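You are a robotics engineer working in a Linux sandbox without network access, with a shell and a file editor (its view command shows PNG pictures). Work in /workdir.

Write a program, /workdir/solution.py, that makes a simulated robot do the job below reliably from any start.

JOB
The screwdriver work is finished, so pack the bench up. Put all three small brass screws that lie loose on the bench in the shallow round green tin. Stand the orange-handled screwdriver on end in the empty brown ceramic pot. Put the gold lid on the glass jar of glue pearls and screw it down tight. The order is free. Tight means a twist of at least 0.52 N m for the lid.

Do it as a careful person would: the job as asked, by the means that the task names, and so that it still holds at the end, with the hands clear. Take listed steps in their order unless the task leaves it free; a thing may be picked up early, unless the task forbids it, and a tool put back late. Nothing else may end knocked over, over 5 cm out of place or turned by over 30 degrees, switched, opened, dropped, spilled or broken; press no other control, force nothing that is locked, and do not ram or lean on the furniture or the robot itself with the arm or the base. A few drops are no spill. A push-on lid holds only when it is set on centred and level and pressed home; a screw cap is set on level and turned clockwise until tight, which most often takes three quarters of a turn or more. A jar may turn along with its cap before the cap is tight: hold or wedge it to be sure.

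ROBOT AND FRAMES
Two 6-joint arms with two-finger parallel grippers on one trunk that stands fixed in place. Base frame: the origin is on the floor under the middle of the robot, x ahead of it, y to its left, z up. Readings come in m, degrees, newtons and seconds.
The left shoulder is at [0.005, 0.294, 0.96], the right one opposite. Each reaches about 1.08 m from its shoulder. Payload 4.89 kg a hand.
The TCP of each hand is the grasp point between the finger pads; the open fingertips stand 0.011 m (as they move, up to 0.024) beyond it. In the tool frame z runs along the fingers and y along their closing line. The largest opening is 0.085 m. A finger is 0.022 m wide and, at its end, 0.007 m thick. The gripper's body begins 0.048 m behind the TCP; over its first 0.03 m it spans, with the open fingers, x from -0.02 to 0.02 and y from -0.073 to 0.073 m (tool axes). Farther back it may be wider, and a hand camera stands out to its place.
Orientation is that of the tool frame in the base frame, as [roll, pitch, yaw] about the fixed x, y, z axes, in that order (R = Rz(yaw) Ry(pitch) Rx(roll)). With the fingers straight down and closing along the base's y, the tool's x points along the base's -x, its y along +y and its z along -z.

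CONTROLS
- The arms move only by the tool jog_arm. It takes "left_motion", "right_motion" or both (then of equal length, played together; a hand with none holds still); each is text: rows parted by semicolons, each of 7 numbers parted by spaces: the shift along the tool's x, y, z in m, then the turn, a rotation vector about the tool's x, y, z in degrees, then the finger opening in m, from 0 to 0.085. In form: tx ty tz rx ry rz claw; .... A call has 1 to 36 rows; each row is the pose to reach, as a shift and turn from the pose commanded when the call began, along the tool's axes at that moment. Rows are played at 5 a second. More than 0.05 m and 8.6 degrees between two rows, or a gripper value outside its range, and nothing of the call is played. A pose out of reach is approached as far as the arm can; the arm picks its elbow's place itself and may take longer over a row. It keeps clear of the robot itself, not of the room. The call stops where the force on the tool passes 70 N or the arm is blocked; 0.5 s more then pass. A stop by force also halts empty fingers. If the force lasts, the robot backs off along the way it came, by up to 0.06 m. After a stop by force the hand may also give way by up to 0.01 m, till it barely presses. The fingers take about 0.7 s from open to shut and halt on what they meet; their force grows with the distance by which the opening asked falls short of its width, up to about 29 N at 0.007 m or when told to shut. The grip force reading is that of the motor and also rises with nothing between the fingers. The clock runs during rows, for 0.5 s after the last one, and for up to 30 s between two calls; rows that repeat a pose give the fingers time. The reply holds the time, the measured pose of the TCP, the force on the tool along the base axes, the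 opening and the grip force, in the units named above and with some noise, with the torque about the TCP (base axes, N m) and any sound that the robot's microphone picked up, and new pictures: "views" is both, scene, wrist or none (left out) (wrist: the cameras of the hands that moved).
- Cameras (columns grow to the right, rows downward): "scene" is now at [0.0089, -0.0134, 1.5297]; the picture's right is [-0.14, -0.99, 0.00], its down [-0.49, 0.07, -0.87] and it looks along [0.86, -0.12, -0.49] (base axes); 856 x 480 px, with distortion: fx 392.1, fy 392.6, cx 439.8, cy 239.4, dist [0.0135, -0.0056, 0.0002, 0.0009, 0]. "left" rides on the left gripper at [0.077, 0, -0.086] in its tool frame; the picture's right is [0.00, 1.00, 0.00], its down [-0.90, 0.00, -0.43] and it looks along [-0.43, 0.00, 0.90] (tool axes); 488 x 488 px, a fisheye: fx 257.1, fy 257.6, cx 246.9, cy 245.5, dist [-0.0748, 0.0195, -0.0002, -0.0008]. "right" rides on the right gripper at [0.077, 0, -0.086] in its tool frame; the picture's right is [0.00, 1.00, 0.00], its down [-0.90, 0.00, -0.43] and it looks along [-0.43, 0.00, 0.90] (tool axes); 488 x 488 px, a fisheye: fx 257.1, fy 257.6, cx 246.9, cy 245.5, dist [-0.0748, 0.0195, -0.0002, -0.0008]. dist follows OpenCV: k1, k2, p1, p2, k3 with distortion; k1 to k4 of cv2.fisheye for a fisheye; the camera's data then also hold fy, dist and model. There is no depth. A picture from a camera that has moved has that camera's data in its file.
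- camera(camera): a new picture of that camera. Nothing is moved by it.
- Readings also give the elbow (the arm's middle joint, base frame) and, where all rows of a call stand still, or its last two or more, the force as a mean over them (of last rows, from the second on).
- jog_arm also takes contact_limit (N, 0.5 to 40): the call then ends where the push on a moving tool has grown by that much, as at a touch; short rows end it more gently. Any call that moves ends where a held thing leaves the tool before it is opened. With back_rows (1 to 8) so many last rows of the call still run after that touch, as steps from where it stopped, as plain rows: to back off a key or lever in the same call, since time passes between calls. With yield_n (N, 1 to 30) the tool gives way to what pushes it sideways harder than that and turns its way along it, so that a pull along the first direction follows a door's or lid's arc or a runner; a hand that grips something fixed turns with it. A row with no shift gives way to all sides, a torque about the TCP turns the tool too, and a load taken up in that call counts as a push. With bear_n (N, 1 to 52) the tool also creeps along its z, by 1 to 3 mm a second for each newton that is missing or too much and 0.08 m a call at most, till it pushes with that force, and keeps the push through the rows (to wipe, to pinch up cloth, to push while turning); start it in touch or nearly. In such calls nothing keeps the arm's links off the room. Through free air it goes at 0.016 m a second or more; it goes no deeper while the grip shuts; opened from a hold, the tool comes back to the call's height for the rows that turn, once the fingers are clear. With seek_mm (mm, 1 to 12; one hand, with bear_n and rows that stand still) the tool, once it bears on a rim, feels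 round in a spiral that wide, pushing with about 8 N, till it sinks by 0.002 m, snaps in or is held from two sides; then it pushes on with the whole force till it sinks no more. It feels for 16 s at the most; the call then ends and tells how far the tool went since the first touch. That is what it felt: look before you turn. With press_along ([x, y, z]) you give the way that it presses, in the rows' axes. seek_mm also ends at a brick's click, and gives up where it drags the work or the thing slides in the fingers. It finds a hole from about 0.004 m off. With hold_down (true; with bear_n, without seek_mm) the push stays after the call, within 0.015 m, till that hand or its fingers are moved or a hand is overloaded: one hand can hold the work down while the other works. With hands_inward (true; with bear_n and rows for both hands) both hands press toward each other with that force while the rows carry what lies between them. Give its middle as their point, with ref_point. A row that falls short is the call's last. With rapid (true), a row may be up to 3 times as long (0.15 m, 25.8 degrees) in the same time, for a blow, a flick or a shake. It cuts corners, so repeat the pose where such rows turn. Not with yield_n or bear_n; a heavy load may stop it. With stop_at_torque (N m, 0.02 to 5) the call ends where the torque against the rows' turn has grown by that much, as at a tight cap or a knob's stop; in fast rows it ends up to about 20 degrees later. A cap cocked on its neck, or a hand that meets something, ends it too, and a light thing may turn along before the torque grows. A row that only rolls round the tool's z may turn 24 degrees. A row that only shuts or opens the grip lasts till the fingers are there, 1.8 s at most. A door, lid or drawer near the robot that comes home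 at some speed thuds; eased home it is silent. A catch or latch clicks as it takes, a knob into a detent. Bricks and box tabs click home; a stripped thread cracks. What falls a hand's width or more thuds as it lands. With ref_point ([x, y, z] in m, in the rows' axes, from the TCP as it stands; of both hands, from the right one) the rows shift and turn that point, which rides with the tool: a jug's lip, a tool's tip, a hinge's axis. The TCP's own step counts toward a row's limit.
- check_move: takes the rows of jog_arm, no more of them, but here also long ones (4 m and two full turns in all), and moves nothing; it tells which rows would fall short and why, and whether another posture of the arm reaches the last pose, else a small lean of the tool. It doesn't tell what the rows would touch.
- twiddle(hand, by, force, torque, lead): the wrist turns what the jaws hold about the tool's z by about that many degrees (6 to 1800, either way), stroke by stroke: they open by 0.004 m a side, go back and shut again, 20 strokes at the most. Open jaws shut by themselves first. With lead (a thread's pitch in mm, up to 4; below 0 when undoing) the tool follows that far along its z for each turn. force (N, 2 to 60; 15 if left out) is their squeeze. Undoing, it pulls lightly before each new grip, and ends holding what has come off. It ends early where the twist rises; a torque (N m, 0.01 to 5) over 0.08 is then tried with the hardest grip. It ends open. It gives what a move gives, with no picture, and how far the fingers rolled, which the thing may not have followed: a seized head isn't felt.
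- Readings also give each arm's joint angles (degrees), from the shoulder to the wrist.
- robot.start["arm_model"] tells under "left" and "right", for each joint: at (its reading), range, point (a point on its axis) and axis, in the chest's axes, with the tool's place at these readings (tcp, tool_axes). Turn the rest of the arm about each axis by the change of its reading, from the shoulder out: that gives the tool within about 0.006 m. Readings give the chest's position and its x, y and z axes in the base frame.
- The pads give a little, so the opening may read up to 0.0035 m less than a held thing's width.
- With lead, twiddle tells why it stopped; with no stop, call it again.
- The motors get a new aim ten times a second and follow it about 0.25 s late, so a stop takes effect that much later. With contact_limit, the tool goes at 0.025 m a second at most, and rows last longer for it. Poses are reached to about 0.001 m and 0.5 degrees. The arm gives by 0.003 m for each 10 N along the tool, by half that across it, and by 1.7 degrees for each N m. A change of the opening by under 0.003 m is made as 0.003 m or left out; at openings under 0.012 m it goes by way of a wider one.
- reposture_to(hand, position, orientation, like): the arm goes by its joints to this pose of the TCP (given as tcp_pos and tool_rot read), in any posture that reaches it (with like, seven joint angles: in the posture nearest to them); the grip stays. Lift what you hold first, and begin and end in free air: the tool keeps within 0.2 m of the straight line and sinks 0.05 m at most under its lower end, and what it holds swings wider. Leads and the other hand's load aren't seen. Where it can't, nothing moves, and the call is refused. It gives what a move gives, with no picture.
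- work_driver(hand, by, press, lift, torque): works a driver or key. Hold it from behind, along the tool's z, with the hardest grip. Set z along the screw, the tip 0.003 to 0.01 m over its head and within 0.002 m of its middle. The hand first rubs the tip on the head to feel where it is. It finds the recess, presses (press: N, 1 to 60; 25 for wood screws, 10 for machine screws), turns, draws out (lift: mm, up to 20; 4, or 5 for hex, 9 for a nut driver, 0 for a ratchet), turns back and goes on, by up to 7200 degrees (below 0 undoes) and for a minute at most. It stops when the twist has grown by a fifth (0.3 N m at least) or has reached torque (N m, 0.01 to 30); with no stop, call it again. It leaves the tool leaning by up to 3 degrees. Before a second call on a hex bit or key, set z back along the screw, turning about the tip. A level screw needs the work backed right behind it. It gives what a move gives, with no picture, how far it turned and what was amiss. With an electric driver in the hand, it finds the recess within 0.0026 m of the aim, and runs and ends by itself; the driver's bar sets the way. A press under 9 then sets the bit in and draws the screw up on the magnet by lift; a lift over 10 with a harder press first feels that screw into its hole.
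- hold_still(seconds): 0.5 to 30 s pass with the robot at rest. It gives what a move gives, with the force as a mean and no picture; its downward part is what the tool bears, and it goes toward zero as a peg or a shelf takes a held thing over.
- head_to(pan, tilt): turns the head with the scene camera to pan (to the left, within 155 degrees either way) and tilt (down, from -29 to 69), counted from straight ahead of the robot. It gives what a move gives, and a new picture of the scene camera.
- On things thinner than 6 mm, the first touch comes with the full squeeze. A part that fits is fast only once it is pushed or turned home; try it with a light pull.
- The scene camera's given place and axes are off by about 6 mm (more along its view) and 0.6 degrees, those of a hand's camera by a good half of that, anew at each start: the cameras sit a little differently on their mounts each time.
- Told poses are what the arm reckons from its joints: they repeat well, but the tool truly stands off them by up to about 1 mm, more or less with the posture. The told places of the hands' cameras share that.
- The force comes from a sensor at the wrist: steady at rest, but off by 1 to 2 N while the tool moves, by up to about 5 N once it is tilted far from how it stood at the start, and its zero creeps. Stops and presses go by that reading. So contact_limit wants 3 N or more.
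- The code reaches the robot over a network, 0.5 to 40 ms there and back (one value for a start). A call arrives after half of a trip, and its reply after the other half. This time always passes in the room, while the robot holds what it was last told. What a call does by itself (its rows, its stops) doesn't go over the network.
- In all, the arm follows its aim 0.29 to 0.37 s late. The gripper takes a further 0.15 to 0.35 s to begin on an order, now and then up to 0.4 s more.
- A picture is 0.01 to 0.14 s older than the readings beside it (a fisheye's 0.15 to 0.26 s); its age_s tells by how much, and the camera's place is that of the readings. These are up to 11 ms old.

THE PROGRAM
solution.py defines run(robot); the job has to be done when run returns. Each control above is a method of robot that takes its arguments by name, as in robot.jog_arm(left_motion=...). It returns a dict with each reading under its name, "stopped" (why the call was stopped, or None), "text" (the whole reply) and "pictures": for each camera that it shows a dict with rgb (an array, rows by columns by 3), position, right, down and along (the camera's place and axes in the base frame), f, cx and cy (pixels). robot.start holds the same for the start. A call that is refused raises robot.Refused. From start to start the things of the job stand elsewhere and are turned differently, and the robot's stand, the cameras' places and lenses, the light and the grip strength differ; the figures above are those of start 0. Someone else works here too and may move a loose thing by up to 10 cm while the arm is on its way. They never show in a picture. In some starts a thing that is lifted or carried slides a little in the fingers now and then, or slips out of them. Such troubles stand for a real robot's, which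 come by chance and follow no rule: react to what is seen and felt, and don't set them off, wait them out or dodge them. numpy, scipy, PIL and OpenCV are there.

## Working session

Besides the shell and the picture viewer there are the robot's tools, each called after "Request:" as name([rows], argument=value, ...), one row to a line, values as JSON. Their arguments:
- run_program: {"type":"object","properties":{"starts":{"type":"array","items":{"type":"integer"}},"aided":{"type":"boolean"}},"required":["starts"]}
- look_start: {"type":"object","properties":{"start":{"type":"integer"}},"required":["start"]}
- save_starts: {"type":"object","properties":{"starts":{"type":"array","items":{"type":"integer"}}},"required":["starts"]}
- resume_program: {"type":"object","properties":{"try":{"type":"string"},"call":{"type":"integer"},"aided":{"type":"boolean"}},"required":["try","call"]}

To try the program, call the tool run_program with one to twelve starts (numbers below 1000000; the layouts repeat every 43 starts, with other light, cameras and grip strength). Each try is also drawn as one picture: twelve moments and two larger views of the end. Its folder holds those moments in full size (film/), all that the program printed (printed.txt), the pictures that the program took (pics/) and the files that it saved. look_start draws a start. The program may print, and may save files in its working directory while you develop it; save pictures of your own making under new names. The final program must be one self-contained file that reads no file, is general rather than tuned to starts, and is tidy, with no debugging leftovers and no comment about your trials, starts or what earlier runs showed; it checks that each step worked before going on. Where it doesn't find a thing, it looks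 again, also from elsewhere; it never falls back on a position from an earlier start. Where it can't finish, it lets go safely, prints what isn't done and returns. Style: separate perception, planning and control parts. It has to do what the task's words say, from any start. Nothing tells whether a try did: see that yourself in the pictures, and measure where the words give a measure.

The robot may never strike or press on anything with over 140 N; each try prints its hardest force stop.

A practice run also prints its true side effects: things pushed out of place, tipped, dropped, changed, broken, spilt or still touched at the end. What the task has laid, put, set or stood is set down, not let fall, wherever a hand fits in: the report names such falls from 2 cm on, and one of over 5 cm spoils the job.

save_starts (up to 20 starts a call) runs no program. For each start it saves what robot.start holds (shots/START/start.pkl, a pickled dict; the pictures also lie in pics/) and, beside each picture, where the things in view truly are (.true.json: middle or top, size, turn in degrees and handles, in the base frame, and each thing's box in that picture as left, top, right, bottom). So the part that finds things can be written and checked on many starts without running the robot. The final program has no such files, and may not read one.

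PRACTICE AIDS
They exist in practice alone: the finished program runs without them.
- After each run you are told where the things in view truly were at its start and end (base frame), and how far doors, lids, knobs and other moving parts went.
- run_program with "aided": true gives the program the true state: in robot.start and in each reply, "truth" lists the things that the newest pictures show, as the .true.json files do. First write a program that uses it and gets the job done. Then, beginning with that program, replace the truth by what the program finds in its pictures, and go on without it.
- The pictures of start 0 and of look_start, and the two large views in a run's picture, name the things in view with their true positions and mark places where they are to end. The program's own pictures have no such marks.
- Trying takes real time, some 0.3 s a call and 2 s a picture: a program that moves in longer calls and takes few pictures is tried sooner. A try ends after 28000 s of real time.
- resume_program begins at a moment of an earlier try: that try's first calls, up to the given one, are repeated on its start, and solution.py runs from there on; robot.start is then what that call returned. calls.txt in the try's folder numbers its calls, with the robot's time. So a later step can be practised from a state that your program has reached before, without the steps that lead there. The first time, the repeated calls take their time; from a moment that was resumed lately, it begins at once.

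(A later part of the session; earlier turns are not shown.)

```bash
cd /workdir && ls src dev runs | head -120 && cat build.sh && wc -l src/*.py
```

```text
dev:
benches
brief.py
collect.py
collect2.py
core.py
data
drop.py
e1.py
e2.py
e3.py
e4.py
e5.py
e6.py
e7.py
e8.py
ed.py
fault.py
kin.pkl
lib.py
m0.png
m1.png
m2.png
mont.py
montage.py
mounts.pkl
pics.py
show.py
t1.py
tr.sh
trace.py
trouble.py
util.py
v.png
v1.png
v2.png

runs:
003_start0
004_start0
005_start0
006_start0
007_start0
008_start0
009_start0
010_start2
010_start3
011_start0
011_start1
011_start10
011_start11
011_start12
011_start14
011_start15
011_start16
011_start4
011_start5
011_start7
011_start8
012_start17
012_start18
012_start20
012_start21
012_start22
012_start23
012_start25
012_start27
012_start28
012_start29
013_start0
013_start1
013_start15
013_start2
013_start21
013_start23
013_start28
013_start29
013_start4
013_start5
014_start1
015_start0
015_start12
015_start2
015_start3
015_start4
015_start5
016_start12
017_start3
018_start3
019_start12
020_start1
020_start25
021_start1
022_start12
022_start28
022_start3
022_start5
022_start6
022_start9
023_start1
023_start25
024_start17
024_start21
024_start28
024_start5
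025_start14
025_start17
025_start21
025_start5
026_start10
026_start11
026_start13
026_start14
026_start15
026_start16
026_start18
026_start19
026_start20
026_start22
026_start7
#!/bin/bash
cd /workdir; cat src/*.py > solution.py
if [ "$1" = dev ]; then cat dev/trace.py >> solution.py; fi
python3 -m pyflakes solution.py 2>/dev/null; python3 -c "import ast;ast.parse(open('/workdir/solution.py').read())"; wc -l solution.py
    18 src/00_head.py
   127 src/10_geometry.py
    41 src/15_shapes.py
   170 src/20_view.py
    60 src/21_calib.py
   231 src/22_kinds.py
   212 src/24_bench.py
   117 src/30_arm.py
   166 src/38_grasps.py
   335 src/40_planner.py
   193 src/50_control.py
   309 src/60_worker.py
   121 src/70_job.py
  2100 total
```

```bash
cd /workdir && cat src/70_job.py
```

```text
# ======================================================================================
# The job
# ======================================================================================

SCREW_COUNT = 3
TRIES_BY_ROUND = (6, 3)


class Job:
    """The three parts of the job, each of which can be taken up again after trouble."""

    def __init__(self, robot):
        self.worker = Worker(robot)
        self.bench, self.planner = self.worker.bench, self.worker.planner
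        self.tried_places = []
        self.lid_is_tight = False

    def the(self, kind):
        for thing in self.bench.all_of(kind):
            return thing
        raise Trouble(f"the {kind.name} was not found")

    def next_screw(self):
        """The best sighting of a screw, those tried before coming last; a doubtful one is looked at first."""
        for screw in sorted(self.bench.all_of(SCREW), key=lambda thing: -thing.fit + 0.1 * sum(
                apart(thing.place, place) < 0.01 for place in self.tried_places)):
            self.tried_places.append(screw.place)
            try:
                if screw.doubtful:
                    self.worker.inspect(screw)
                return screw
            except OutOfSight:
                self.bench.things.remove(screw)
        for screw in self.bench.standing:
            self.worker.topple(screw)
        raise Trouble("no further screw was found lying on the bench")

    def pack_screws(self):
        tin = self.the(TIN)
        while True:
            count, taken = screws_in(tin, self.worker.inspect(tin))
            if min(count, len(self.worker.lifted[SCREW.name])) >= SCREW_COUNT:
                return
            screw = self.next_screw()
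            self.worker.carry(screw, lambda: tin_goals(tin, taken))
            self.bench.things.remove(screw)

    def move_jar(self, jar, place):
        if apart(jar.place, place) > 0.015:
            self.worker.carry(jar, lambda: bench_goals([place]))

    def seal_jar(self):
        jar = self.the(JAR)
        if not self.lid_is_tight:
            self.worker.inspect(jar)
            self.worker.park()
            self.move_jar(jar, self.planner.work_place(jar, self.bench.all_of(LID)))
            if jar.kind is not SHUT_JAR:
                lid = self.the(LID)
                self.worker.carry(lid, lambda: jar_goals(jar))
                self.bench.things.remove(lid)
                jar.kind = SHUT_JAR
            capping = self.planner.capping(jar)
            if not capping:
                raise Trouble("the hands cannot both work on the jar where it stands")
            try:
                self.worker.take_hold(capping, jar)
                twist = self.worker.screw_down(capping, jar)
                self.lid_is_tight = True
                print(f"The lid is tight at {twist:.2f} N m.")
            finally:
                self.worker.give_up_hold(capping)
            self.worker.park()
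        if self.worker.lifted[JAR.name]:
            self.move_jar(jar, self.worker.lifted[JAR.name][0])

    def stand_driver(self):
        pot = self.the(POT)
        if pot.kind is FULL_POT:
            return
        driver = self.the(DRIVER)
        self.worker.inspect(pot)
        self.worker.carry(driver, lambda: pot_goals(pot))
        self.bench.things.remove(driver)
        pot.kind = FULL_POT
        hand = min(self.worker.hands, key=lambda each: apart(each.pose[:3, 3], pot.place))
        if not collar_shows(pot, [hand.look()]):
            raise Trouble("the screwdriver does not show in the pot")

    @staticmethod
    def attempt(*steps):
        """Takes the steps in turn and tells whether they all went through; no fault may leave a load aloft."""
        try:
            for step in steps:
                step()
        except Exception as trouble:
            print(f"Trouble: {trouble}.")
            return False
        return True

    def run(self):
        undone = {self.pack_screws: "all three screws in the tin",
                  self.seal_jar: "the lid tight on the jar, and the jar in its place",
                  self.stand_driver: "the screwdriver on end in the pot"}
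        up_to_date = False
        for part in [part for tries in TRIES_BY_ROUND for part in undone for _ in range(tries)]:
            if part in undone:
                preparations = () if up_to_date else (self.worker.empty_hands, self.worker.survey)
                up_to_date = self.attempt(*preparations, part)
                if up_to_date:
                    print(f"Done: {undone.pop(part)}.")
        self.attempt(self.worker.empty_hands)
        self.attempt(self.worker.park)
        for aim in undone.values():
            print(f"Not done: {aim}.")


def run(robot):
    Job(robot).run()
```

```bash
cd /workdir && cat src/60_worker.py
```

```text
STATIONS = {"left": ((0.70, 0.39, -30), (0.86, 0.35, -70), (0.86, 0.20, -110), (0.60, 0.25, 0), (0.68, 0.12, 20),
                     (0.86, 0.06, 110)),
            "right": ((0.68, -0.52, 30), (0.86, -0.43, 110), (0.68, -0.32, -20), (0.86, -0.22, -110),
                      (0.86, -0.07, -70), (0.62, -0.12, 10))}
STATION_SHIFTS = ((0.0, 0.0), (0.02, 0.05), (0.03, -0.05), (-0.03, 0.02))
LOOK_SHIFTS = ((0.0, 0.0, 0.0), (0.01, 0.06, 0.0), (0.01, -0.06, 0.0))
SURVEY_HEIGHT = 0.27
JAR_WEIGHT = 2.1
SEATING_PUSH = 5.0
PINCH_TRIES, SEAT_TRIES = 4, 12
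LEAST_TURN, MOST_TURN = 150.0, 450.0


class Worker:
    """The robot's skills. Each checks its own outcome and draws back before it reports trouble."""

    def __init__(self, robot):
        rig = Rig(robot)
        self.hands = [Hand(rig, side) for side in ("left", "right")]
        self.bench = Bench()
        self.planner = Planner(self.bench, self.hands)
        self.surveys = 0
        self.lifted = defaultdict(list)  # for each kind of thing, the places where one was taken up

    def go(self, hand, pose, but=()):
        hand.follow(self.planner.route(hand, pose, but))

    def look(self, hand):
        view = hand.look()
        self.bench.review(view)
        return view

    def park(self, but=None):
        """Draws the arms back; the one that is left out stays, unless its wrist is flipped."""
        for hand in self.hands:
            if (hand is not but or hand.wrist < 0) and np.abs(hand.joints - PARKED).max() > 10.0:
                self.go(hand, hand.arm.poses(PARKED if hand.wrist > 0 else SIDEWAYS))
                if hand.wrist < 0:
                    hand.reposture(PARKED)

    def survey(self):
        """Looks the whole bench over, from other places each time, and models it anew."""
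        shift, views = STATION_SHIFTS[self.surveys % len(STATION_SHIFTS)], []
        height = SURVEY_HEIGHT + (0.06 if self.lifted[DRIVER.name] else 0.0)
        for hand in self.hands:
            self.park(but=hand)
            hand.opening = OPEN
            for x, y, heading in STATIONS[hand.side]:
                cost, pose = self.planner.vantage(hand, np.array([x + shift[0], y + shift[1], 0.0]), height, heading)
                if cost < np.inf:
                    self.go(hand, pose)
                    views.append(hand.look())
        self.park()
        if not self.surveys:
            self.bench.calibrate(views)
        self.surveys += 1
        self.bench.find_things(views, self.lifted, [place for hand in self.hands for place in hand.slips])

    def inspect(self, thing, hand=None, heading=None):
        """Looks down on a thing from close by, if need be from several sides, and corrects its place.

        Returns the view that showed it.
        """
        height = max(0.2, thing.kind.height + 0.15)
        if not hand:
            hand = min(self.hands, key=lambda each: self.planner.vantage(each, thing.place, height)[0])
            self.park(but=hand)
        hand.opening = OPEN
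        for shift in LOOK_SHIFTS[:1] if thing.doubtful else LOOK_SHIFTS:
            cost, pose = self.planner.vantage(hand, thing.place + shift, height, heading)
            if cost < np.inf:
                self.go(hand, pose)
                view = self.look(hand)
                with contextlib.suppress(OutOfSight):
                    self.bench.relocate(thing, view)
                    return view
        raise OutOfSight(f"the {thing.kind.name} does not show where it was expected")

    def _hover_over(self, thing, goals):
        """Brings a hand over the thing, going by what its own camera sees; returns it and its grasp."""
        looked, hidden = None, False
        for _ in range(5):
            plan = self.planner.transfer(thing, goals)
            if not plan:
                raise OutOfReach(f"no hand can take the {thing.kind.name} where it belongs")
            hand, grasp = plan
            hover = backed(grasp.pose, HOVER)
            length, angle = pose_gap(hand.pose, hover)
            ready = hand is looked and (hidden or length < 0.015 and angle < 15.0)
            self.park(but=hand)
            hand.opening = float(grasp.opening)
            self.go(hand, hover)
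            if ready:
                return hand, grasp
            try:
                self.bench.relocate(thing, self.look(hand))
            except OutOfSight:
                self.inspect(thing, hand)
                hidden = True
            looked = hand
        raise Trouble(f"the {thing.kind.name} shows in another place at each look")

    def _close_on(self, hand, thing, grasp):
        on_bench = thing.kind is SCREW
        hand.feel(backed(grasp.pose, -0.004 * on_bench))
        if (grasp.pose[:3, 3] - hand.pose[:3, 3]) @ grasp.pose[:3, 2] > 0.0035:
            self.planner.shun(grasp.pose, 3.0)
            raise Trouble(f"the fingers met something on their way to the {thing.kind.name}")
        if on_bench:
            rise_of_lower_finger = (grasp.opening - grasp.width) / 2 * abs(grasp.pose[2, 1])
            hand.move(shifted(hand.pose, -rise_of_lower_finger * UP))
            hand.pinch()
        else:
            hand.settle(grasp.pose)
            hand.grip(grasp.width, thing.kind.name)

    def pick(self, thing, goals):
        """Takes the thing up in a grasp that suits the goals; returns the hand."""
        for tries_left in reversed(range(PINCH_TRIES if thing.kind is SCREW else 1)):
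            hand, grasp = self._hover_over(thing, goals)
            try:
                self._close_on(hand, thing, grasp)
                break
            except Trouble:
                self.planner.shun(grasp.pose, 1.0)
                hand.set_opening(float(grasp.opening))
                hand.move(backed(hand.pose, HOVER))
                if not tries_left:
                    raise
        gripped = shifted(hand.pose, grasp.pose[:3, 1] * ((grasp.pose - hand.pose)[:3, 3] @ grasp.pose[:3, 1]))
        hand.load = Load(thing, np.linalg.inv(gripped) @ thing.frame, hand.width, hand.pose)
        self.lifted[thing.kind.name].append(thing.place)
        hand.move(shifted(hand.pose, CARRY_HEIGHT * UP), 0.008)
        return hand

    def place(self, hand, goals_now):
        """Carries the load to the best of its goals, looks at the target again and sets the load down."""
        goals = goals_now()
        target = goals.target and goals.target.kind
        if target is POT:
            self.go(hand, self.planner.turning_place(hand, goals.target))
        if target:
            hover = shifted(self.planner.release(hand, goals), goals.rise * UP)
            self.go(hand, self.planner.peek(hand, hover))
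            view = self.look(hand)
            if target is POT and not butt_shows(hand.pose @ hand.load.local, view):
                raise Trouble("the screwdriver has shifted in the fingers")
            self.bench.relocate(goals.target, view)
            goals = goals_now()
        pose = self.planner.release(hand, goals)
        self.go(hand, shifted(pose, goals.rise * UP), (goals.target,))
        if target is JAR:
            self.seat_lid(hand, pose)
        else:
            self.lower(hand, pose, goals.rise, goals.leeway)
        if target is POT and butt_shows(hand.pose @ hand.load.local, hand.look()):
            hand.move(shifted(pose, goals.rise * UP))
            raise Trouble("the screwdriver has missed the pot")
        hand.load.thing.frame = hand.pose @ hand.load.local
        hand.let_go()

    @staticmethod
    def lower(hand, pose, rise, leeway):
        """Lowers the load from `rise` above the pose until it touches, which it must do within `leeway`."""
        hand.settle(shifted(pose, rise * UP))
        if not hand.feel(shifted(pose, -0.015 * UP)) or hand.pose[2, 3] - pose[2, 3] > leeway:
            hand.move(shifted(pose, rise * UP))
            raise Trouble(f"the {hand.load.thing.kind.name} did not come to rest at the height where it should")

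    @staticmethod
    def seat_lid(hand, pose):
        """Feels the lid onto the neck, where it shows its seat by its depth and by taking up the jar's weight.

        While it lands on the rim instead, the torque tells on which side the neck lies.
        """
        search, unladen, deep_landings = SeatSearch(), None, 0
        for _ in range(SEAT_TRIES):
            offset = search.likeliest()
            above = shifted(pose, offset + 0.015 * UP)
            hand.move(above)
            hand.settle(above)
            (*_, free_force), free_torque = hand.sense()
            unladen = free_force if unladen is None else unladen
            if not hand.feel(shifted(above, -0.028 * UP)):
                break
            hand.press(max(SEATING_PUSH + unladen, 1.0))
            toward_neck = np.cross(UP, hand.sense()[1] - free_torque)
            landed = hand.pose
            deep = landed[2, 3] - pose[2, 3] < 0.0035
            deep_landings += deep
            hand.move(shifted(landed, 0.006 * UP))
            weight = max(unladen, free_force) - hand.sense()[0][2]
            if weight > (0.45 if deep else 0.75) * JAR_WEIGHT or deep_landings == 3:
                if hand.feel(shifted(landed, -0.015 * UP)):
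                    return
            if not deep:
                search.missed(offset, toward_neck)
        hand.move(shifted(pose, 0.015 * UP))
        raise Trouble("the lid does not find its seat on the jar")

    def topple(self, screw):
        """Tips over a screw that stands on its head."""
        hand, before, after = self.planner.nudge(screw)
        self.park(but=hand)
        hand.opening = SHUT
        self.go(hand, backed(before, HOVER))
        if not hand.feel(before):
            hand.feel(after)
        hand.move(backed(hand.pose, HOVER))

    def carry(self, thing, goals_now):
        """Takes the thing to one of its goals, by way of the bench's middle if no one hand can."""
        try:
            hand = self.pick(thing, goals_now())
        except OutOfReach:
            halfway = self.planner.halfway(thing, goals_now())
            self.place(self.pick(thing, halfway), lambda: halfway)
            hand = self.pick(thing, goals_now())
        self.place(hand, goals_now)

    def take_hold(self, capping, jar):
        """Grips the jar from the side, while the other hand's camera makes sure of its place."""
        holder = capping.holder
        self.park()
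        holder.opening = OPEN
        holder.reposture(SIDEWAYS)
        planned = jar.place.copy()
        self.go(holder, backed(capping.hold, HOLD_HOVER))
        self.inspect(jar, capping.turner, capping.heading)
        hold = shifted(capping.hold, jar.place - planned)
        holder.settle(backed(hold, HOLD_HOVER))
        if holder.feel(hold):
            self.planner.shun(hold, 3.0)
            raise Trouble("the fingers met something on their way to the jar")
        holder.grip(2 * JAR.radius - 0.001, "jar")

    def screw_down(self, capping, jar):
        """Runs the lid down stroke by stroke, then tightens it; returns the twist that was measured."""
        turner = capping.turner
        self.inspect(jar, turner, capping.heading)
        start = make_pose(jar.place + (LID_SEAT + LID_GRIP - 0.002) * UP, tool_axes(capping.heading))
        turner.opening = 0.08
        self.go(turner, backed(start, HOVER))
        turner.settle(backed(start, HOVER))
        try:
            if turner.feel(start):
                raise Trouble("the fingers met something on their way to the lid")
            turned, snug = 0.0, False
            while not snug and turned < MOST_TURN:
                self._regrip(turner, start)
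                snug = turner.spin(capping.sweep)
                turned += roll_between(start, turner.pose)
            if not LEAST_TURN < turned < MOST_TURN:
                self._take_lid_off(turner)
                raise Trouble("the lid does not run in its thread")
            for _ in range(2):
                self._regrip(turner, start)
                twist = turner.wrench(capping.sweep)
                if twist > ENOUGH_TWIST:
                    return twist
            raise Trouble("the lid does not get tight")
        finally:
            if not turner.load:
                turner.set_opening(REGRIP_OPENING)
                turner.move(backed(turner.pose, HOVER))

    @staticmethod
    def _regrip(turner, start):
        if turner.opening == SHUT:
            turner.set_opening(REGRIP_OPENING)
            turner.move(start)
        turner.settle(start)
        turner.grip(2 * LID.radius - 0.001, "lid")

    @staticmethod
    def _take_lid_off(turner):
        if turner.unscrew(MOST_TURN + 180.0):
            lid = Thing(LID, level_pose(turner.pose[:3, 3] - LID_GRIP * UP, 0.0))
            turner.load = Load(lid, np.linalg.inv(turner.pose) @ lid.frame, turner.width, turner.pose)
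            turner.move(backed(turner.pose, 0.02))

    def give_up_hold(self, capping):
        """Lets go of the jar; a lid that had to come off again goes to a bare spot of the bench."""
        holder, turner = capping.holder, capping.turner
        if holder.wrist < 0:
            holder.set_opening(OPEN)
            holder.move(backed(holder.pose, HOLD_HOVER), 0.008)
        if turner.load:
            self.park(but=turner)
            spots = bench_goals(self.planner.free_places(turner.load.thing, 0.06)[:12], np.arange(0.0, 360.0, 30.0))
            self.place(turner, lambda: spots)

    def put_back(self, hand):
        """Returns the load to where it was taken up, or failing that sets it down on the spot."""
        try:
            way = self.planner.route(hand, shifted(hand.load.taken_at, 0.025 * UP))
            if not hand.follow(way, contact_limit=3 * TOUCH):
                self.lower(hand, hand.load.taken_at, 0.025, 0.025)
                hand.let_go()
        finally:
            if hand.load:
                hand.let_go(lower_first=True)

    def empty_hands(self):
        for hand in self.hands:
            if hand.load:
                self.put_back(hand)
```

```bash
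cd /workdir && cat src/38_grasps.py src/40_planner.py
```

```text
@dataclass(frozen=True)
class Load:
    """A thing in a hand: its frame as seen from the tool, its width there, and where it was taken up."""
    thing: Thing
    local: np.ndarray
    width: float
    taken_at: np.ndarray

    @property
    def release_opening(self):
        return min(OPEN, 1.1 * self.width + 0.01)

    def balls(self):
        """Balls in the tool frame that cover the load, and a screw also if it swings round and hangs down."""
        balls = self.thing.kind.balls()
        hanging = [[0.0, 0.0, fingertip(SHUT) + 0.008, 0.006]] * (self.thing.kind is SCREW)
        return np.vstack([np.column_stack([transform(self.local, balls[:, :3]), balls[:, 3]]), *hanging])


@dataclass(frozen=True)
class Grasp:
    """A way to take a thing, or a stack of them: pose, opening to come with, width once shut, and cost."""
    pose: np.ndarray
    opening: np.ndarray
    width: np.ndarray
    cost: np.ndarray

    def __getitem__(self, which):
        return Grasp(self.pose[which], self.opening[which], self.width[which], self.cost[which])

    def load(self, thing):
        return Load(thing, np.linalg.inv(self.pose) @ thing.frame, self.width, self.pose)


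def resting_poses(points, axes, openings, pinch_depth, gap):
    """Poses that pinch over the points, with the lowest corner of a finger `gap` above them."""
    tips = np.array([fingertip(opening) for opening in openings])
    slope_x, slope_y, slope_z = np.moveaxis(axes[:, 2], -1, 0)
    pinch = np.column_stack([-0.009 * np.clip(slope_x / 0.35, -1, 1), np.zeros(len(tips)), tips - pinch_depth])
    poses = pose_holding(points, axes, pinch)
    lowest = slope_z * tips - 0.011 * np.abs(slope_x) - (openings / 2 + 0.007) * np.abs(slope_y)
    poses[:, 2, 3] = points[..., 2] + gap - lowest
    return poses


def screw_grasps(screw):
    """With the fingertips down on the bench: best upright and from the sides, just under the head.

    Fingers that close askew swing the screw round; they do that best at its middle.
    """
    skew, along, half_turn, lean, roll, slack = combinations_of(
        (0, 10, -10, 20, -20, 32, -32, 43, -43, 52, -52, 62, -62, 75, -75, 90), (0.014, 0.009, 0.0, -0.005, -0.011),
        (0, 180), np.arange(-48.0, 33.0, 8.0), (0, 5, -5, 10, -10), (0.007, 0.0035))
    places, radii = np.transpose(SCREW.spine)
    aside = np.abs((places - along[:, None]) * np.sin(np.radians(skew))[:, None]) + radii
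    openings = np.ceil((aside.max(axis=1) + slack) / 0.002) * 0.004
    points = screw.place + along[:, None] * screw.frame[:3, 0]
    poses = resting_poses(points, tool_axes(screw.heading + skew + half_turn, lean, roll), openings, 0.003, 0.0)
    off_best = np.abs(along - 0.009 * (np.abs(skew) < 45)) / 0.02
    costs = (np.interp(np.abs(skew), (0, 20, 43, 62, 90), (0.0, 0.4, 1.4, 2.0, 4.5)) + (lean / 32) ** 2
             + np.abs(roll / 7) ** 3 + off_best * np.where(lean, 3.0, 1.0) + 0.7 * (slack < 0.005))
    return Grasp(poses, openings, np.full(len(poses), 0.008), costs)[(np.abs(skew) < 45) | (along == 0)]


def driver_grasps(driver):
    """At the collar, best leaning toward the butt so that the hand still points down once it is upright."""
    lean, roll, opening = combinations_of((-30, -15, 0, *range(15, 46, 5)), range(-20, 21, 10), (0.055, 0.043))
    about_axis = Rotation.from_rotvec(roll[:, None] * driver.frame[:3, 0], degrees=True).as_matrix()
    axes = about_axis @ tool_axes(driver.heading, -lean)
    collar = driver.place + COLLAR * driver.frame[:3, 0]
    poses = pose_holding(collar + DRIVER.axis_height * UP, axes, [0.0, 0.0, 0.012])
    above_bench = resting_poses(collar, axes, np.minimum(opening, 0.03), 0.0, 0.002)[:, 2, 3]
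    poses = backed(poses, np.maximum((above_bench - poses[:, 2, 3]) / -axes[:, 2, 2], 0.0)[:, None])
    costs = np.minimum(((lean - 27) / 12) ** 2, 3.0 - lean / 30) + (roll / 12) ** 2 + 0.5 * (opening < 0.05)
    return Grasp(poses, opening, np.full(len(poses), 0.028), costs)


def round_grasps(thing, height):
    """Across a round thing from above, with the TCP at this height over its foot."""
    heading, lean = combinations_of(np.arange(0.0, 360.0, 10.0), np.arange(-24.0, 25.0, 6.0))
    poses = make_pose(thing.place + height * UP, tool_axes(heading, lean))
    widths = np.full(len(poses), 2 * thing.kind.radius - 0.001)
    return Grasp(poses, np.minimum(widths + 0.023, OPEN), widths, (lean / 8) ** 2)


def grasps_for(thing):
    if thing.kind is SCREW:
        return screw_grasps(thing)
    if thing.kind is DRIVER:
        return driver_grasps(thing)
    return round_grasps(thing, LID_GRIP if thing.kind is LID else JAR_GRIP)


@dataclass(frozen=True)
class Goals:
    """Frames in which a thing may end and their costs, in or on a target or on the bare bench.

    It is lowered there from `rise` above, and counts as set down if it touches within `leeway`.
    """
    frames: np.ndarray
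    costs: np.ndarray
    rise: float
    leeway: float
    target: Thing = None


def bench_goals(places, headings=(0.0,)):
    if not places:
        raise OutOfReach("there is no bare place on the bench")
    frames = np.array([level_pose(place, heading) for place in places for heading in headings])
    return Goals(frames, np.zeros(len(frames)), CARRY_HEIGHT, 0.006)


def tin_goals(tin, taken):
    """Places on the tin's floor, along a radius, where the fingers keep off the points that are taken."""
    bearing, half_turn, offset = combinations_of(np.arange(0.0, 360.0, 20.0), (0, 180), (0.015, 0.004))
    places = tin.place + TIN_FLOOR * UP + offset[:, None] * direction(bearing)
    frames = np.array([level_pose(place, heading) for place, heading in zip(places, bearing + half_turn)])
    local = transform(np.linalg.inv(frames), taken)
    gaps = np.max(np.abs(local[..., :2]) - (0.015, 0.024), axis=-1).min(axis=-1, initial=1.0)
    return Goals(frames, 2.0 * ramp(-gaps, -0.004, 0.008) + 0.5 * (offset < 0.01), 0.04, 0.022, tin)


def jar_goals(jar):
    """The lid on the jar's neck."""
    frames = np.array([level_pose(jar.place + LID_SEAT * UP, heading) for heading in np.arange(0.0, 360.0, 10.0)])
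    return Goals(frames, np.zeros(len(frames)), 0.022, 0.004, jar)


def pot_goals(pot):
    """The screwdriver upright, its butt on the pot's floor."""
    middle = pot.place + (POT_FLOOR + DRIVER.length / 2) * UP
    axes = np.array([turn(UP, heading) @ turn(LEFT, -90.0) for heading in np.arange(0.0, 360.0, 10.0)])
    frames = pose_holding(middle, axes, DRIVER.axis_height * UP)
    return Goals(frames, np.zeros(len(frames)), POT.height + 0.01, 0.02, pot)


class SeatSearch:
    """The odds of where the jar's neck lies, as offsets from where it was seen."""

    def __init__(self):
        self.offsets = Grid.around((0.0, 0.0), 0.007, 0.0005).points(0.0)
        self.odds = np.exp(-np.sum(self.offsets ** 2, axis=-1) / (2 * 0.0025 ** 2))

    def likeliest(self):
        return self.offsets[np.unravel_index(np.argmax(blur(self.odds, 1.5)), self.odds.shape)]

    def missed(self, offset, hint):
        """Takes in that the lid landed on the rim at this offset, and a hint on which side the neck lies."""
        ways = self.offsets - at_height(offset, 0.0)
        distances = np.linalg.norm(ways, axis=-1) + 1e-4
        self.odds *= np.exp(2.0 * ways @ hint / (np.linalg.norm(hint) + 0.01) / distances)
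        self.odds *= (0.15 + 0.85 * ramp(distances, 0.001, 0.0018)) / self.odds.max()


@dataclass(frozen=True)
class Capping:
    """One hand holds the jar in pose `hold`; the other turns the lid in strokes of `sweep` from `heading`."""
    holder: object
    hold: np.ndarray
    turner: object
    heading: float
    sweep: float
    cost: float


class Planner:
    """Chooses poses and ways that the arms can reach and that keep clear of everything known."""

    VOXEL = 0.004

    def __init__(self, bench, hands):
        self.bench, self.hands = bench, hands
        self.relief, self.field = None, None
        self.shunned = []

    def _clutter_distance(self, points):
        if self.relief is not self.bench.relief:
            self.relief = self.bench.relief
            skip = round(self.VOXEL / Bench.AREA.cell)
            plinths = PLINTH * ndimage.binary_dilation(self.relief > 0.02, iterations=round(PLINTH / Bench.AREA.cell))
            free = np.maximum(self.relief, plinths)[::skip, ::skip, None] <= np.arange(0.0, 0.16, self.VOXEL)
            free[-1, 0, 0] = False
            self.field = (ndimage.distance_transform_edt(free) - 0.5) * self.VOXEL
        index = (points - [*Bench.AREA.corner, self.bench.level]) / self.VOXEL
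        return ndimage.map_coordinates(self.field, np.moveaxis(index, -1, 0), order=1, mode="nearest")

    @staticmethod
    def body(hand, joints, opening, load=None):
        """Balls that cover the arm, hand and load, and which of them may come down to the bench."""
        tips = np.vstack([finger_balls(opening)] + ([load.balls()] if load else []))
        tool = np.vstack([tips, hand_balls(opening)])
        links, link_radii = hand.arm.link_balls(joints)
        centres = np.concatenate([transform(hand.arm.poses(joints), tool[:, :3]), links], axis=-2)
        radii = np.concatenate([tool[:, 3], link_radii])
        return centres, radii, np.arange(len(radii)) < len(tips)

    def room(self, hand, joints, opening, load=None, but=(), other_body=None):
        """The least gap between the arm in each of these postures and anything but the things `but`.

        The other arm counts as it stands now, unless its body is given.
        """
        centres, radii, may_touch = self.body(hand, joints, opening, load)
        gaps = np.minimum.reduce([centres[..., 2] - self.bench.level + 0.016 * may_touch,
                                  self._clutter_distance(centres),
                                  self.bench.clearance(centres, (*but, load and load.thing))]) - radii
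        if other_body is None:
            other = next(each for each in self.hands if each is not hand)
            other_body = self.body(other, other.joints, other.width, other.load)
        low, high = centres.min(axis=(0, 1)) - 0.12, centres.max(axis=(0, 1)) + 0.12
        for centre, radius in zip(*other_body[:2]):
            if np.all((low < centre) & (centre < high)):
                gaps = np.minimum(gaps, np.linalg.norm(centres - centre, axis=-1) - radii - radius)
        return np.minimum(gaps.min(axis=-1), hand.arm.own_room(joints, opening))

    def strain(self, hand, stages, opening, wrist=1, margin=0.014, overlap=0.004, **surroundings):
        """The cost of passing through the stages, for each of many ways; infinite where it can't be done.

        The models are drawn large, so a little overlap (in all, or in each stage) is costly but allowed.
        """
        joints = hand.arm.solve(np.stack(stages, axis=1), wrist)
        slack = hand.arm.slack(joints).min(axis=1)
        usable = (slack > 0) & (np.abs(np.diff(joints, axis=1)).max(axis=(1, 2), initial=0) < 90)
        costs = np.full(len(slack), np.inf)
        if usable.any():
            room = self.room(hand, joints[usable].reshape(-1, 6), opening, **surroundings).reshape(-1, len(stages))
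            least = room.min(axis=1)
            tightness = (np.maximum(margin - least, 0) / 0.007) ** 2 + (np.minimum(least + 0.003, 0) / 0.002) ** 2
            costs[usable] = np.where(np.all(room + overlap > 0, axis=1), tightness, np.inf)
        return costs + (np.maximum(12 - slack, 0) / 12) ** 2

    @staticmethod
    def _travel(hand, poses):
        return np.nan_to_num(np.abs(hand.arm.solve(poses) - hand.joints).max(axis=-1)) / 250

    def shun(self, pose, penalty):
        """Makes grasps in poses like this one dearer from now on."""
        self.shunned.append((pose, penalty))

    def _shun_costs(self, poses):
        return sum(penalty * (np.linalg.norm((poses - pose) * [1, 1, 1, 10], axis=(1, 2)) < 0.35)
                   for pose, penalty in self.shunned)

    def _snag_costs(self, thing, poses, opening, width):
        """What it costs that the closing fingers may catch hold of something else."""
        pads = np.vstack([finger_balls(each) for each in np.linspace(opening, width, 5)])
        centres = transform(poses, pads[:, :3])
        gaps = np.minimum(self._clutter_distance(centres), self.bench.clearance(centres, (thing,))) - pads[:, 3]
        return (np.minimum(gaps.min(axis=1), 0) / 0.0015) ** 2

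    def _grasp_costs(self, hand, thing, grasps):
        """A screw may be felt for in a tight spot, but with each failure there, room counts for more."""
        costs = grasps.cost + self._travel(hand, backed(grasps.pose, HOVER)) + self._shun_costs(grasps.pose)
        failures = sum(apart(pose[:3, 3], thing.place) < 0.04 for pose, _ in self.shunned)
        by_feel = {}
        if thing.kind is SCREW:
            by_feel = dict(margin=min(0.01 + 0.002 * failures, 0.018), overlap=np.array([0.012, 0.012, 0.0]))
        for opening in np.unique(grasps.opening):
            poses = grasps.pose[grasps.opening == opening]
            stages = [poses, backed(poses, HOVER / 2), backed(poses, HOVER)]
            costs[grasps.opening == opening] += (self.strain(hand, stages, opening, but=(thing,), **by_feel)
                                                 + self._snag_costs(thing, poses, opening, grasps.width[0]))
        return costs

    def _release_costs(self, hand, load, goals):
        poses = goals.frames @ np.linalg.inv(load.local)
        in_tin = goals.target is not None and goals.target.kind is TIN
        near = dict(but=(load.thing,) if in_tin else (load.thing, goals.target), margin=0.006 if in_tin else 0.014)
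        lowering = [shifted(poses, 0.004 * UP), shifted(poses, goals.rise * UP)]
        leaving = [backed(poses, HOVER / 3), backed(poses, HOVER)]
        return poses, goals.costs + np.maximum(self.strain(hand, lowering, load.release_opening, load=load, **near),
                                               self.strain(hand, leaving, load.release_opening, **near))

    def transfer(self, thing, goals):
        """The best hand and grasp for taking the thing to one of the goals, or None."""
        grasps, best, least = grasps_for(thing), None, np.inf
        batches = np.array_split(np.argsort(grasps.cost), math.ceil(len(grasps.cost) / 500))
        for batch, hand in itertools.product((grasps[numbers] for numbers in batches), self.hands):
            if batch.cost[0] >= least:
                break
            costs, workable = self._grasp_costs(hand, thing, batch), 0
            for number in np.argsort(costs):
                if costs[number] >= least or workable >= 15:
                    break
                cost = costs[number] + self._release_costs(hand, batch[number].load(thing), goals)[1].min()
                workable += cost < np.inf
                if cost < least:
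                    best, least = (hand, replace(batch[number], cost=cost)), cost
        return best

    def release(self, hand, goals):
        """The pose in which the hand best lets go of its load."""
        poses, costs = self._release_costs(hand, hand.load, goals)
        if not np.isfinite(costs).any():
            raise Trouble(f"there is no way to set the {hand.load.thing.kind.name} down there")
        return poses[np.argmin(costs + self._travel(hand, poses))]

    def peek(self, hand, hover):
        """A pose beside the hover from which the hand's camera sees past the load."""
        shifts = np.array([0.0, 0.02, 0.035, 0.05])
        poses = shifted(hover, -shifts[:, None] * at_height(hover[:3, 0], 0.0))
        return poses[np.argmin(self.strain(hand, [poses], hand.width, margin=0.008, load=hand.load) - 40 * shifts)]

    def nudge(self, screw):
        """The best hand for tipping a standing screw over with shut fingers, and its poses before and after."""
        headings = np.arange(0.0, 360.0, 20.0)
        push = direction(headings + 90.0)
        over = make_pose(screw.place + (fingertip(SHUT) + 0.014) * UP, tool_axes(headings))
        before, after = shifted(over, -0.022 * push), shifted(over, 0.005 * push)
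        costs = self.bench.pitfalls(screw.place + 0.04 * push, 0.05, screw) + np.array(
            [self.strain(hand, [backed(before, HOVER), before, after], SHUT) for hand in self.hands])
        if not np.isfinite(costs).any():
            raise Trouble("no hand can tip the standing screw over")
        side, number = np.unravel_index(np.argmin(costs), costs.shape)
        return self.hands[side], before[number], after[number]

    def vantage(self, hand, point, height, heading=None):
        """The cost and pose of the best look down on a point from this height."""
        headings, lean, pull = combinations_of(
            np.arange(0.0, 360.0, 10.0), (0.0, -12.0, -24.0), np.arange(0.0, 0.26, 0.02))
        eyes = at_height(point, self.bench.level + height) - pull[:, None] * direction(
            heading_of(point - hand.arm.base))
        axes = tool_axes(headings, lean)
        poses = pose_holding(eyes, axes, CAMERA_PLACE)
        sight = np.einsum("nji,nj->ni", axes, at_height(point, self.bench.level) - eyes)
        toward_fingers = np.degrees(np.arctan2(-sight[:, 0], sight[:, 2]))
        detour = self._travel(hand, poses) if heading is None else np.abs(wrap(headings - heading)) / 25
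        costs = self.strain(hand, [poses, shifted(poses, -0.02 * UP)], OPEN) + detour + pull / 0.04 - lean / 20
        costs += np.maximum(np.abs(toward_fingers - 3) - 15, 0) / 4
        return costs.min(), poses[np.argmin(costs)]

    def capping(self, jar, but=()):
        """The best way to hold the jar where it stands and turn its lid, or None."""
        headings = np.arange(0.0, 360.0, 10.0)
        caps = make_pose(jar.place + (LID_SEAT + LID_GRIP - 0.004) * UP, tool_axes(headings))
        holds = backed(make_pose(jar.place + JAR_HOLD * UP, tool_axes(headings, -80.0)), 0.005)
        approach = [backed(holds, distance) for distance in np.linspace(0.0, HOLD_HOVER, 7)]
        but, options = (jar, *but), []
        for holder, turner in itertools.permutations(self.hands):
            hold_costs = self._shun_costs(holds) + self.strain(
                holder, approach, OPEN, wrist=-1, margin=0.017, but=but, other_body=self.body(turner, PARKED, OPEN))
            for hold, hold_cost in zip(holds[np.isfinite(hold_costs)], hold_costs[np.isfinite(hold_costs)]):
                holding = self.body(holder, holder.arm.solve(hold, -1), 2 * JAR.radius)
                cap_costs = self.strain(turner, [caps, backed(caps, HOVER)], REGRIP_OPENING,
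                                        but=but, other_body=holding)
                for steps, price in ((9, 0.0), (6, 0.7)):
                    worst = np.max([np.roll(cap_costs, step) for step in range(steps + 1)], axis=0)
                    options.append(Capping(holder, hold, turner, headings[np.argmin(worst)], 10.0 * steps,
                                           hold_cost + worst.min() + price))
        return min((option for option in options if option.cost < np.inf), key=lambda option: option.cost,
                   default=None)

    def free_places(self, thing, margin):
        """Places in reach of both arms with a margin of bare bench around them, the nearest first."""
        grid = Grid.between((self.bench.edge + 0.07, -0.15), (max(0.8, self.bench.edge + 0.11), 0.3), 0.03)
        places = grid.points(self.bench.level).reshape(-1, 3)
        probes = places + 0.01 * UP
        clear = np.minimum(self.bench.clearance(probes, (thing,)), self._clutter_distance(probes)) > margin
        return sorted(places[clear], key=lambda place: apart(place, thing.place))

    def halfway(self, thing, goals):
        """Goals on the bare bench, with room around them, from which a hand can take the thing on to its goals."""
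        spots = bench_goals(self.free_places(thing, 0.04), np.arange(0.0, 360.0, 45.0))
        balls = thing.kind.balls()
        centres = transform(spots.frames, balls[:, :3])
        gaps = np.minimum.reduce([self.bench.clearance(centres, (thing,)), self._clutter_distance(centres),
                                  centres[..., 0] - self.bench.edge]) - balls[:, 3]
        costs = (4.0 * ramp(-gaps.min(axis=1), -0.06, -0.02) + np.abs(spots.frames[:, 1, 3]) / 0.3
                 + np.linalg.norm(spots.frames[:, :3, 3] - thing.place, axis=1) / 0.3)
        best, actual = np.argsort(costs)[:16], thing.frame
        for number in best:
            thing.frame = spots.frames[number]
            onward = self.transfer(thing, goals)
            costs[number] += onward[1].cost if onward else np.inf
        thing.frame = actual
        return Goals(spots.frames[best], costs[best], CARRY_HEIGHT, CARRY_HEIGHT)

    def work_place(self, jar, but=()):
        """Where the jar should stand to be screwed shut: where it is if that will do, else nearby."""
        best, least = None, np.inf
        for place in [jar.place] + self.free_places(jar, JAR.radius + 0.025):
            distance = apart(place, jar.place)
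            price = 1.5 + distance / 0.1 if distance else 0.0
            if price >= least:
                break
            capping = self.capping(Thing(jar.kind, level_pose(place, 0.0)), (jar, *but))
            if capping and price + capping.cost < least and (not distance or self.transfer(jar, bench_goals([place]))):
                best, least = place, price + capping.cost
        if best is None:
            raise Trouble("there is no place where both hands can work on the jar")
        return best

    def turning_place(self, hand, pot):
        """A pose near the pot with open bench around it, to which the hand can skim as it is."""
        here = hand.pose
        places = Grid.around(pot.place, 0.2, 0.025).points(here[2, 3]).reshape(-1, 3)
        costs = self.bench.pitfalls(places, 0.2, hand.load.thing) + 5 * np.linalg.norm(places - pot.place, axis=1)
        costs += 1.5 * ramp(-self._clutter_distance(places), -0.1, -0.03)
        best, least = here, 10.0
        for number, swing in itertools.product(np.argsort(costs), (0.0, 30.0, -30.0, 60.0, -60.0)):
            if costs[number] >= least:
                break
            pose = make_pose(places[number], turn(UP, swing) @ here[:3, :3])
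            way = shifted(straight(here, pose, 0.04, 20.0), 0.025 * UP)[:, None]
            cost = costs[number] + abs(swing) / 150 + self.strain(hand, [pose[None]], hand.width, load=hand.load)[0]
            if cost < least and self.strain(hand, way, hand.width, overlap=-0.004, load=hand.load)[0] < np.inf:
                best, least = pose, cost
        return best

    def route(self, hand, goal, but=()):
        """Poses from where the hand stands to the goal, by the best way that keeps clear."""
        start, opening = hand.pose, max(hand.opening, hand.width)
        ends = np.array([hand.joints, hand.arm.solve(goal, hand.wrist)])
        if not np.isfinite(ends).all():
            raise Trouble(f"a pose is out of the {hand.side} arm's reach")
        start_room, goal_room = self.room(hand, ends, opening, hand.load, but)

        def rooms(poses):
            """The room in each pose (none if it is out of reach), and how much is wanted there."""
            joints, room = hand.arm.solve(poses, hand.wrist), np.full(poses.shape[:-2], -1.0)
            usable = hand.arm.slack(joints) > min(0.0, *hand.arm.slack(ends)) - 1.0
            if usable.any():
                room[usable] = self.room(hand, joints[usable], opening, hand.load, but)
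            from_start, from_goal = (np.linalg.norm((poses - end)[..., :3, 3], axis=-1) for end in (start, goal))
            return room, np.minimum(0.02, np.minimum(start_room + 0.12 * from_start, goal_room + 0.12 * from_goal))

        best, least = None, np.inf
        for cost, poses in itertools.chain(self._ways(hand, start, goal, ends, rooms), self._detours(hand, goal, ends)):
            if cost >= least:
                break
            steady = np.abs(np.diff(np.vstack([ends[0], hand.arm.solve(poses, hand.wrist)]), axis=0)).max() < 30
            if steady:
                room, wanted = rooms(poses)
                cost += 40 * max((wanted - room).max() - 0.003, 0.0)
                if cost < least and room.min() > min(0.004, start_room - 0.002, goal_room - 0.002):
                    best, least = poses, cost
        if best is None:
            raise Trouble(f"there is no clear way for the {hand.side} arm")
        return best

    @staticmethod
    def _skim(poses, rooms):
        """The places of the poses, each raised just as far as it and its neighbours need to keep clear."""
        lifts = np.arange(0.0, 0.2, 0.0125)
        room, wanted = rooms(shifted(poses[:, None], lifts[:, None] * UP))
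        needed = lifts[np.argmax(room > wanted - 0.001, axis=1)]
        return poses[:, :3, 3] + ndimage.maximum_filter1d(needed, 3)[:, None] * UP

    def _risk(self, load, track):
        middles = (track[1:] + track[:-1]) / 2
        harm = self.bench.pitfalls(middles, np.maximum(middles[:, 2] - load.taken_at[2, 3], 0.0), load.thing)
        return harm @ np.linalg.norm(np.diff(track, axis=0), axis=1)

    def _ways(self, hand, start, goal, ends, rooms):
        """Yields costs and ways to the goal, the cheapest first: up and back, across in a bow, and down again.

        Empty hands go high. Loads keep low and off places where a slip would lose them.
        """
        (here, there), options = (start[:3, 3], goal[:3, 3]), []
        lowest, far = min(here[2], there[2]), apart(here, there) > 0.06
        wished = max(lowest, self.bench.level + TRAVEL_HEIGHT * (far and not hand.load))
        floors = {wished, *(lowest + lift for lift in (0.0, 0.02, 0.045, 0.08, 0.12, 0.17, 0.24))}
        bows = (0.0, 0.05, -0.05, 0.1, -0.1, 0.16, -0.16) if far else (0.0,)
        share = np.linspace(0.0, 1.0, 25)
        aside = np.sin(np.pi * share)[:, None] * direction(heading_of(there - here) + 90.0)
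        turning = hand.arm.poses(np.linspace(*ends, len(share)))
        for floor, pull, bow in itertools.product(floors, (0.0, 0.05, 0.11, 0.2), bows):
            first, second = (at_height(end, max(end[2], floor)) - pull * (apart(end, hand.arm.base) > 0.6)
                             * direction(heading_of(end - hand.arm.base)) for end in (here, there))
            track = np.linspace(first, second, len(share)) + bow * aside
            if hand.load and floor == lowest and not pull:
                track = self._skim(make_pose(track, turning[:, :3, :3]), rooms)
            cost = self._risk(hand.load, np.vstack([here, track, there])) if hand.load else abs(floor - wished)
            options.append((cost + 0.4 * pull + 0.2 * abs(bow), track))
        step, swing = (0.02, 5.0) if hand.load else (0.035, 7.0)
        rows_to_turn = [pose_gap(a, b)[1] / swing + 1e-6 for a, b in zip(turning, turning[1:])]
        for cost, track in sorted(options, key=lambda option: option[0]):
            rows = np.cumsum([0.0, *np.maximum(np.linalg.norm(np.diff(track, axis=0), axis=1) / step, rows_to_turn)])
            shares = np.interp(np.linspace(0.0, rows[-1], 1 + math.ceil(rows[-1])), rows, share)
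            across = make_pose(np.column_stack([np.interp(shares, share, values) for values in track.T]),
                               hand.arm.poses(ends[0] + shares[:, None] * (ends[1] - ends[0]))[:, :3, :3])
            across[0, :3, :3], across[-1, :3, :3] = start[:3, :3], goal[:3, :3]
            rise, descent = straight(start, across[0], step), straight(across[-1], goal, step)
            yield cost, np.concatenate([rise, across[1:], descent])

    @staticmethod
    def _detours(hand, goal, ends):
        """Yields ways out of tight corners: back along the fingers, then raised, folded and swung by the joints."""
        back, rise, fold, swing = combinations_of(
            (0.0, HOVER / 2, HOVER), (0.0, 2.5, 5.0, 9.0, 15.0, 24.0), (0.0, 12.0, 30.0), (0.0, 7.0, -7.0))
        costs = 2.0 + back + (rise + (fold + np.abs(swing)) / 3) / 20
        for n in np.argsort(costs):
            out = hand.arm.solve(backed(hand.pose, back[n]), hand.wrist)
            offset = np.array([swing[n], -rise[n] - fold[n] / 2, fold[n], fold[n] / 2 - rise[n], 0.0, 0.0])
            corners = (ends[0], out, out + offset, ends[1] + offset, ends[1])
            if np.isfinite(out).all():
                legs = [np.linspace(a, b, 2 + int(np.max(np.abs(b - a) / JOINT_STEPS)))[1:]
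                        for a, b in zip(corners, corners[1:])]
                yield costs[n], np.concatenate([hand.arm.poses(np.vstack(legs)[:-1]), goal[None]])
```

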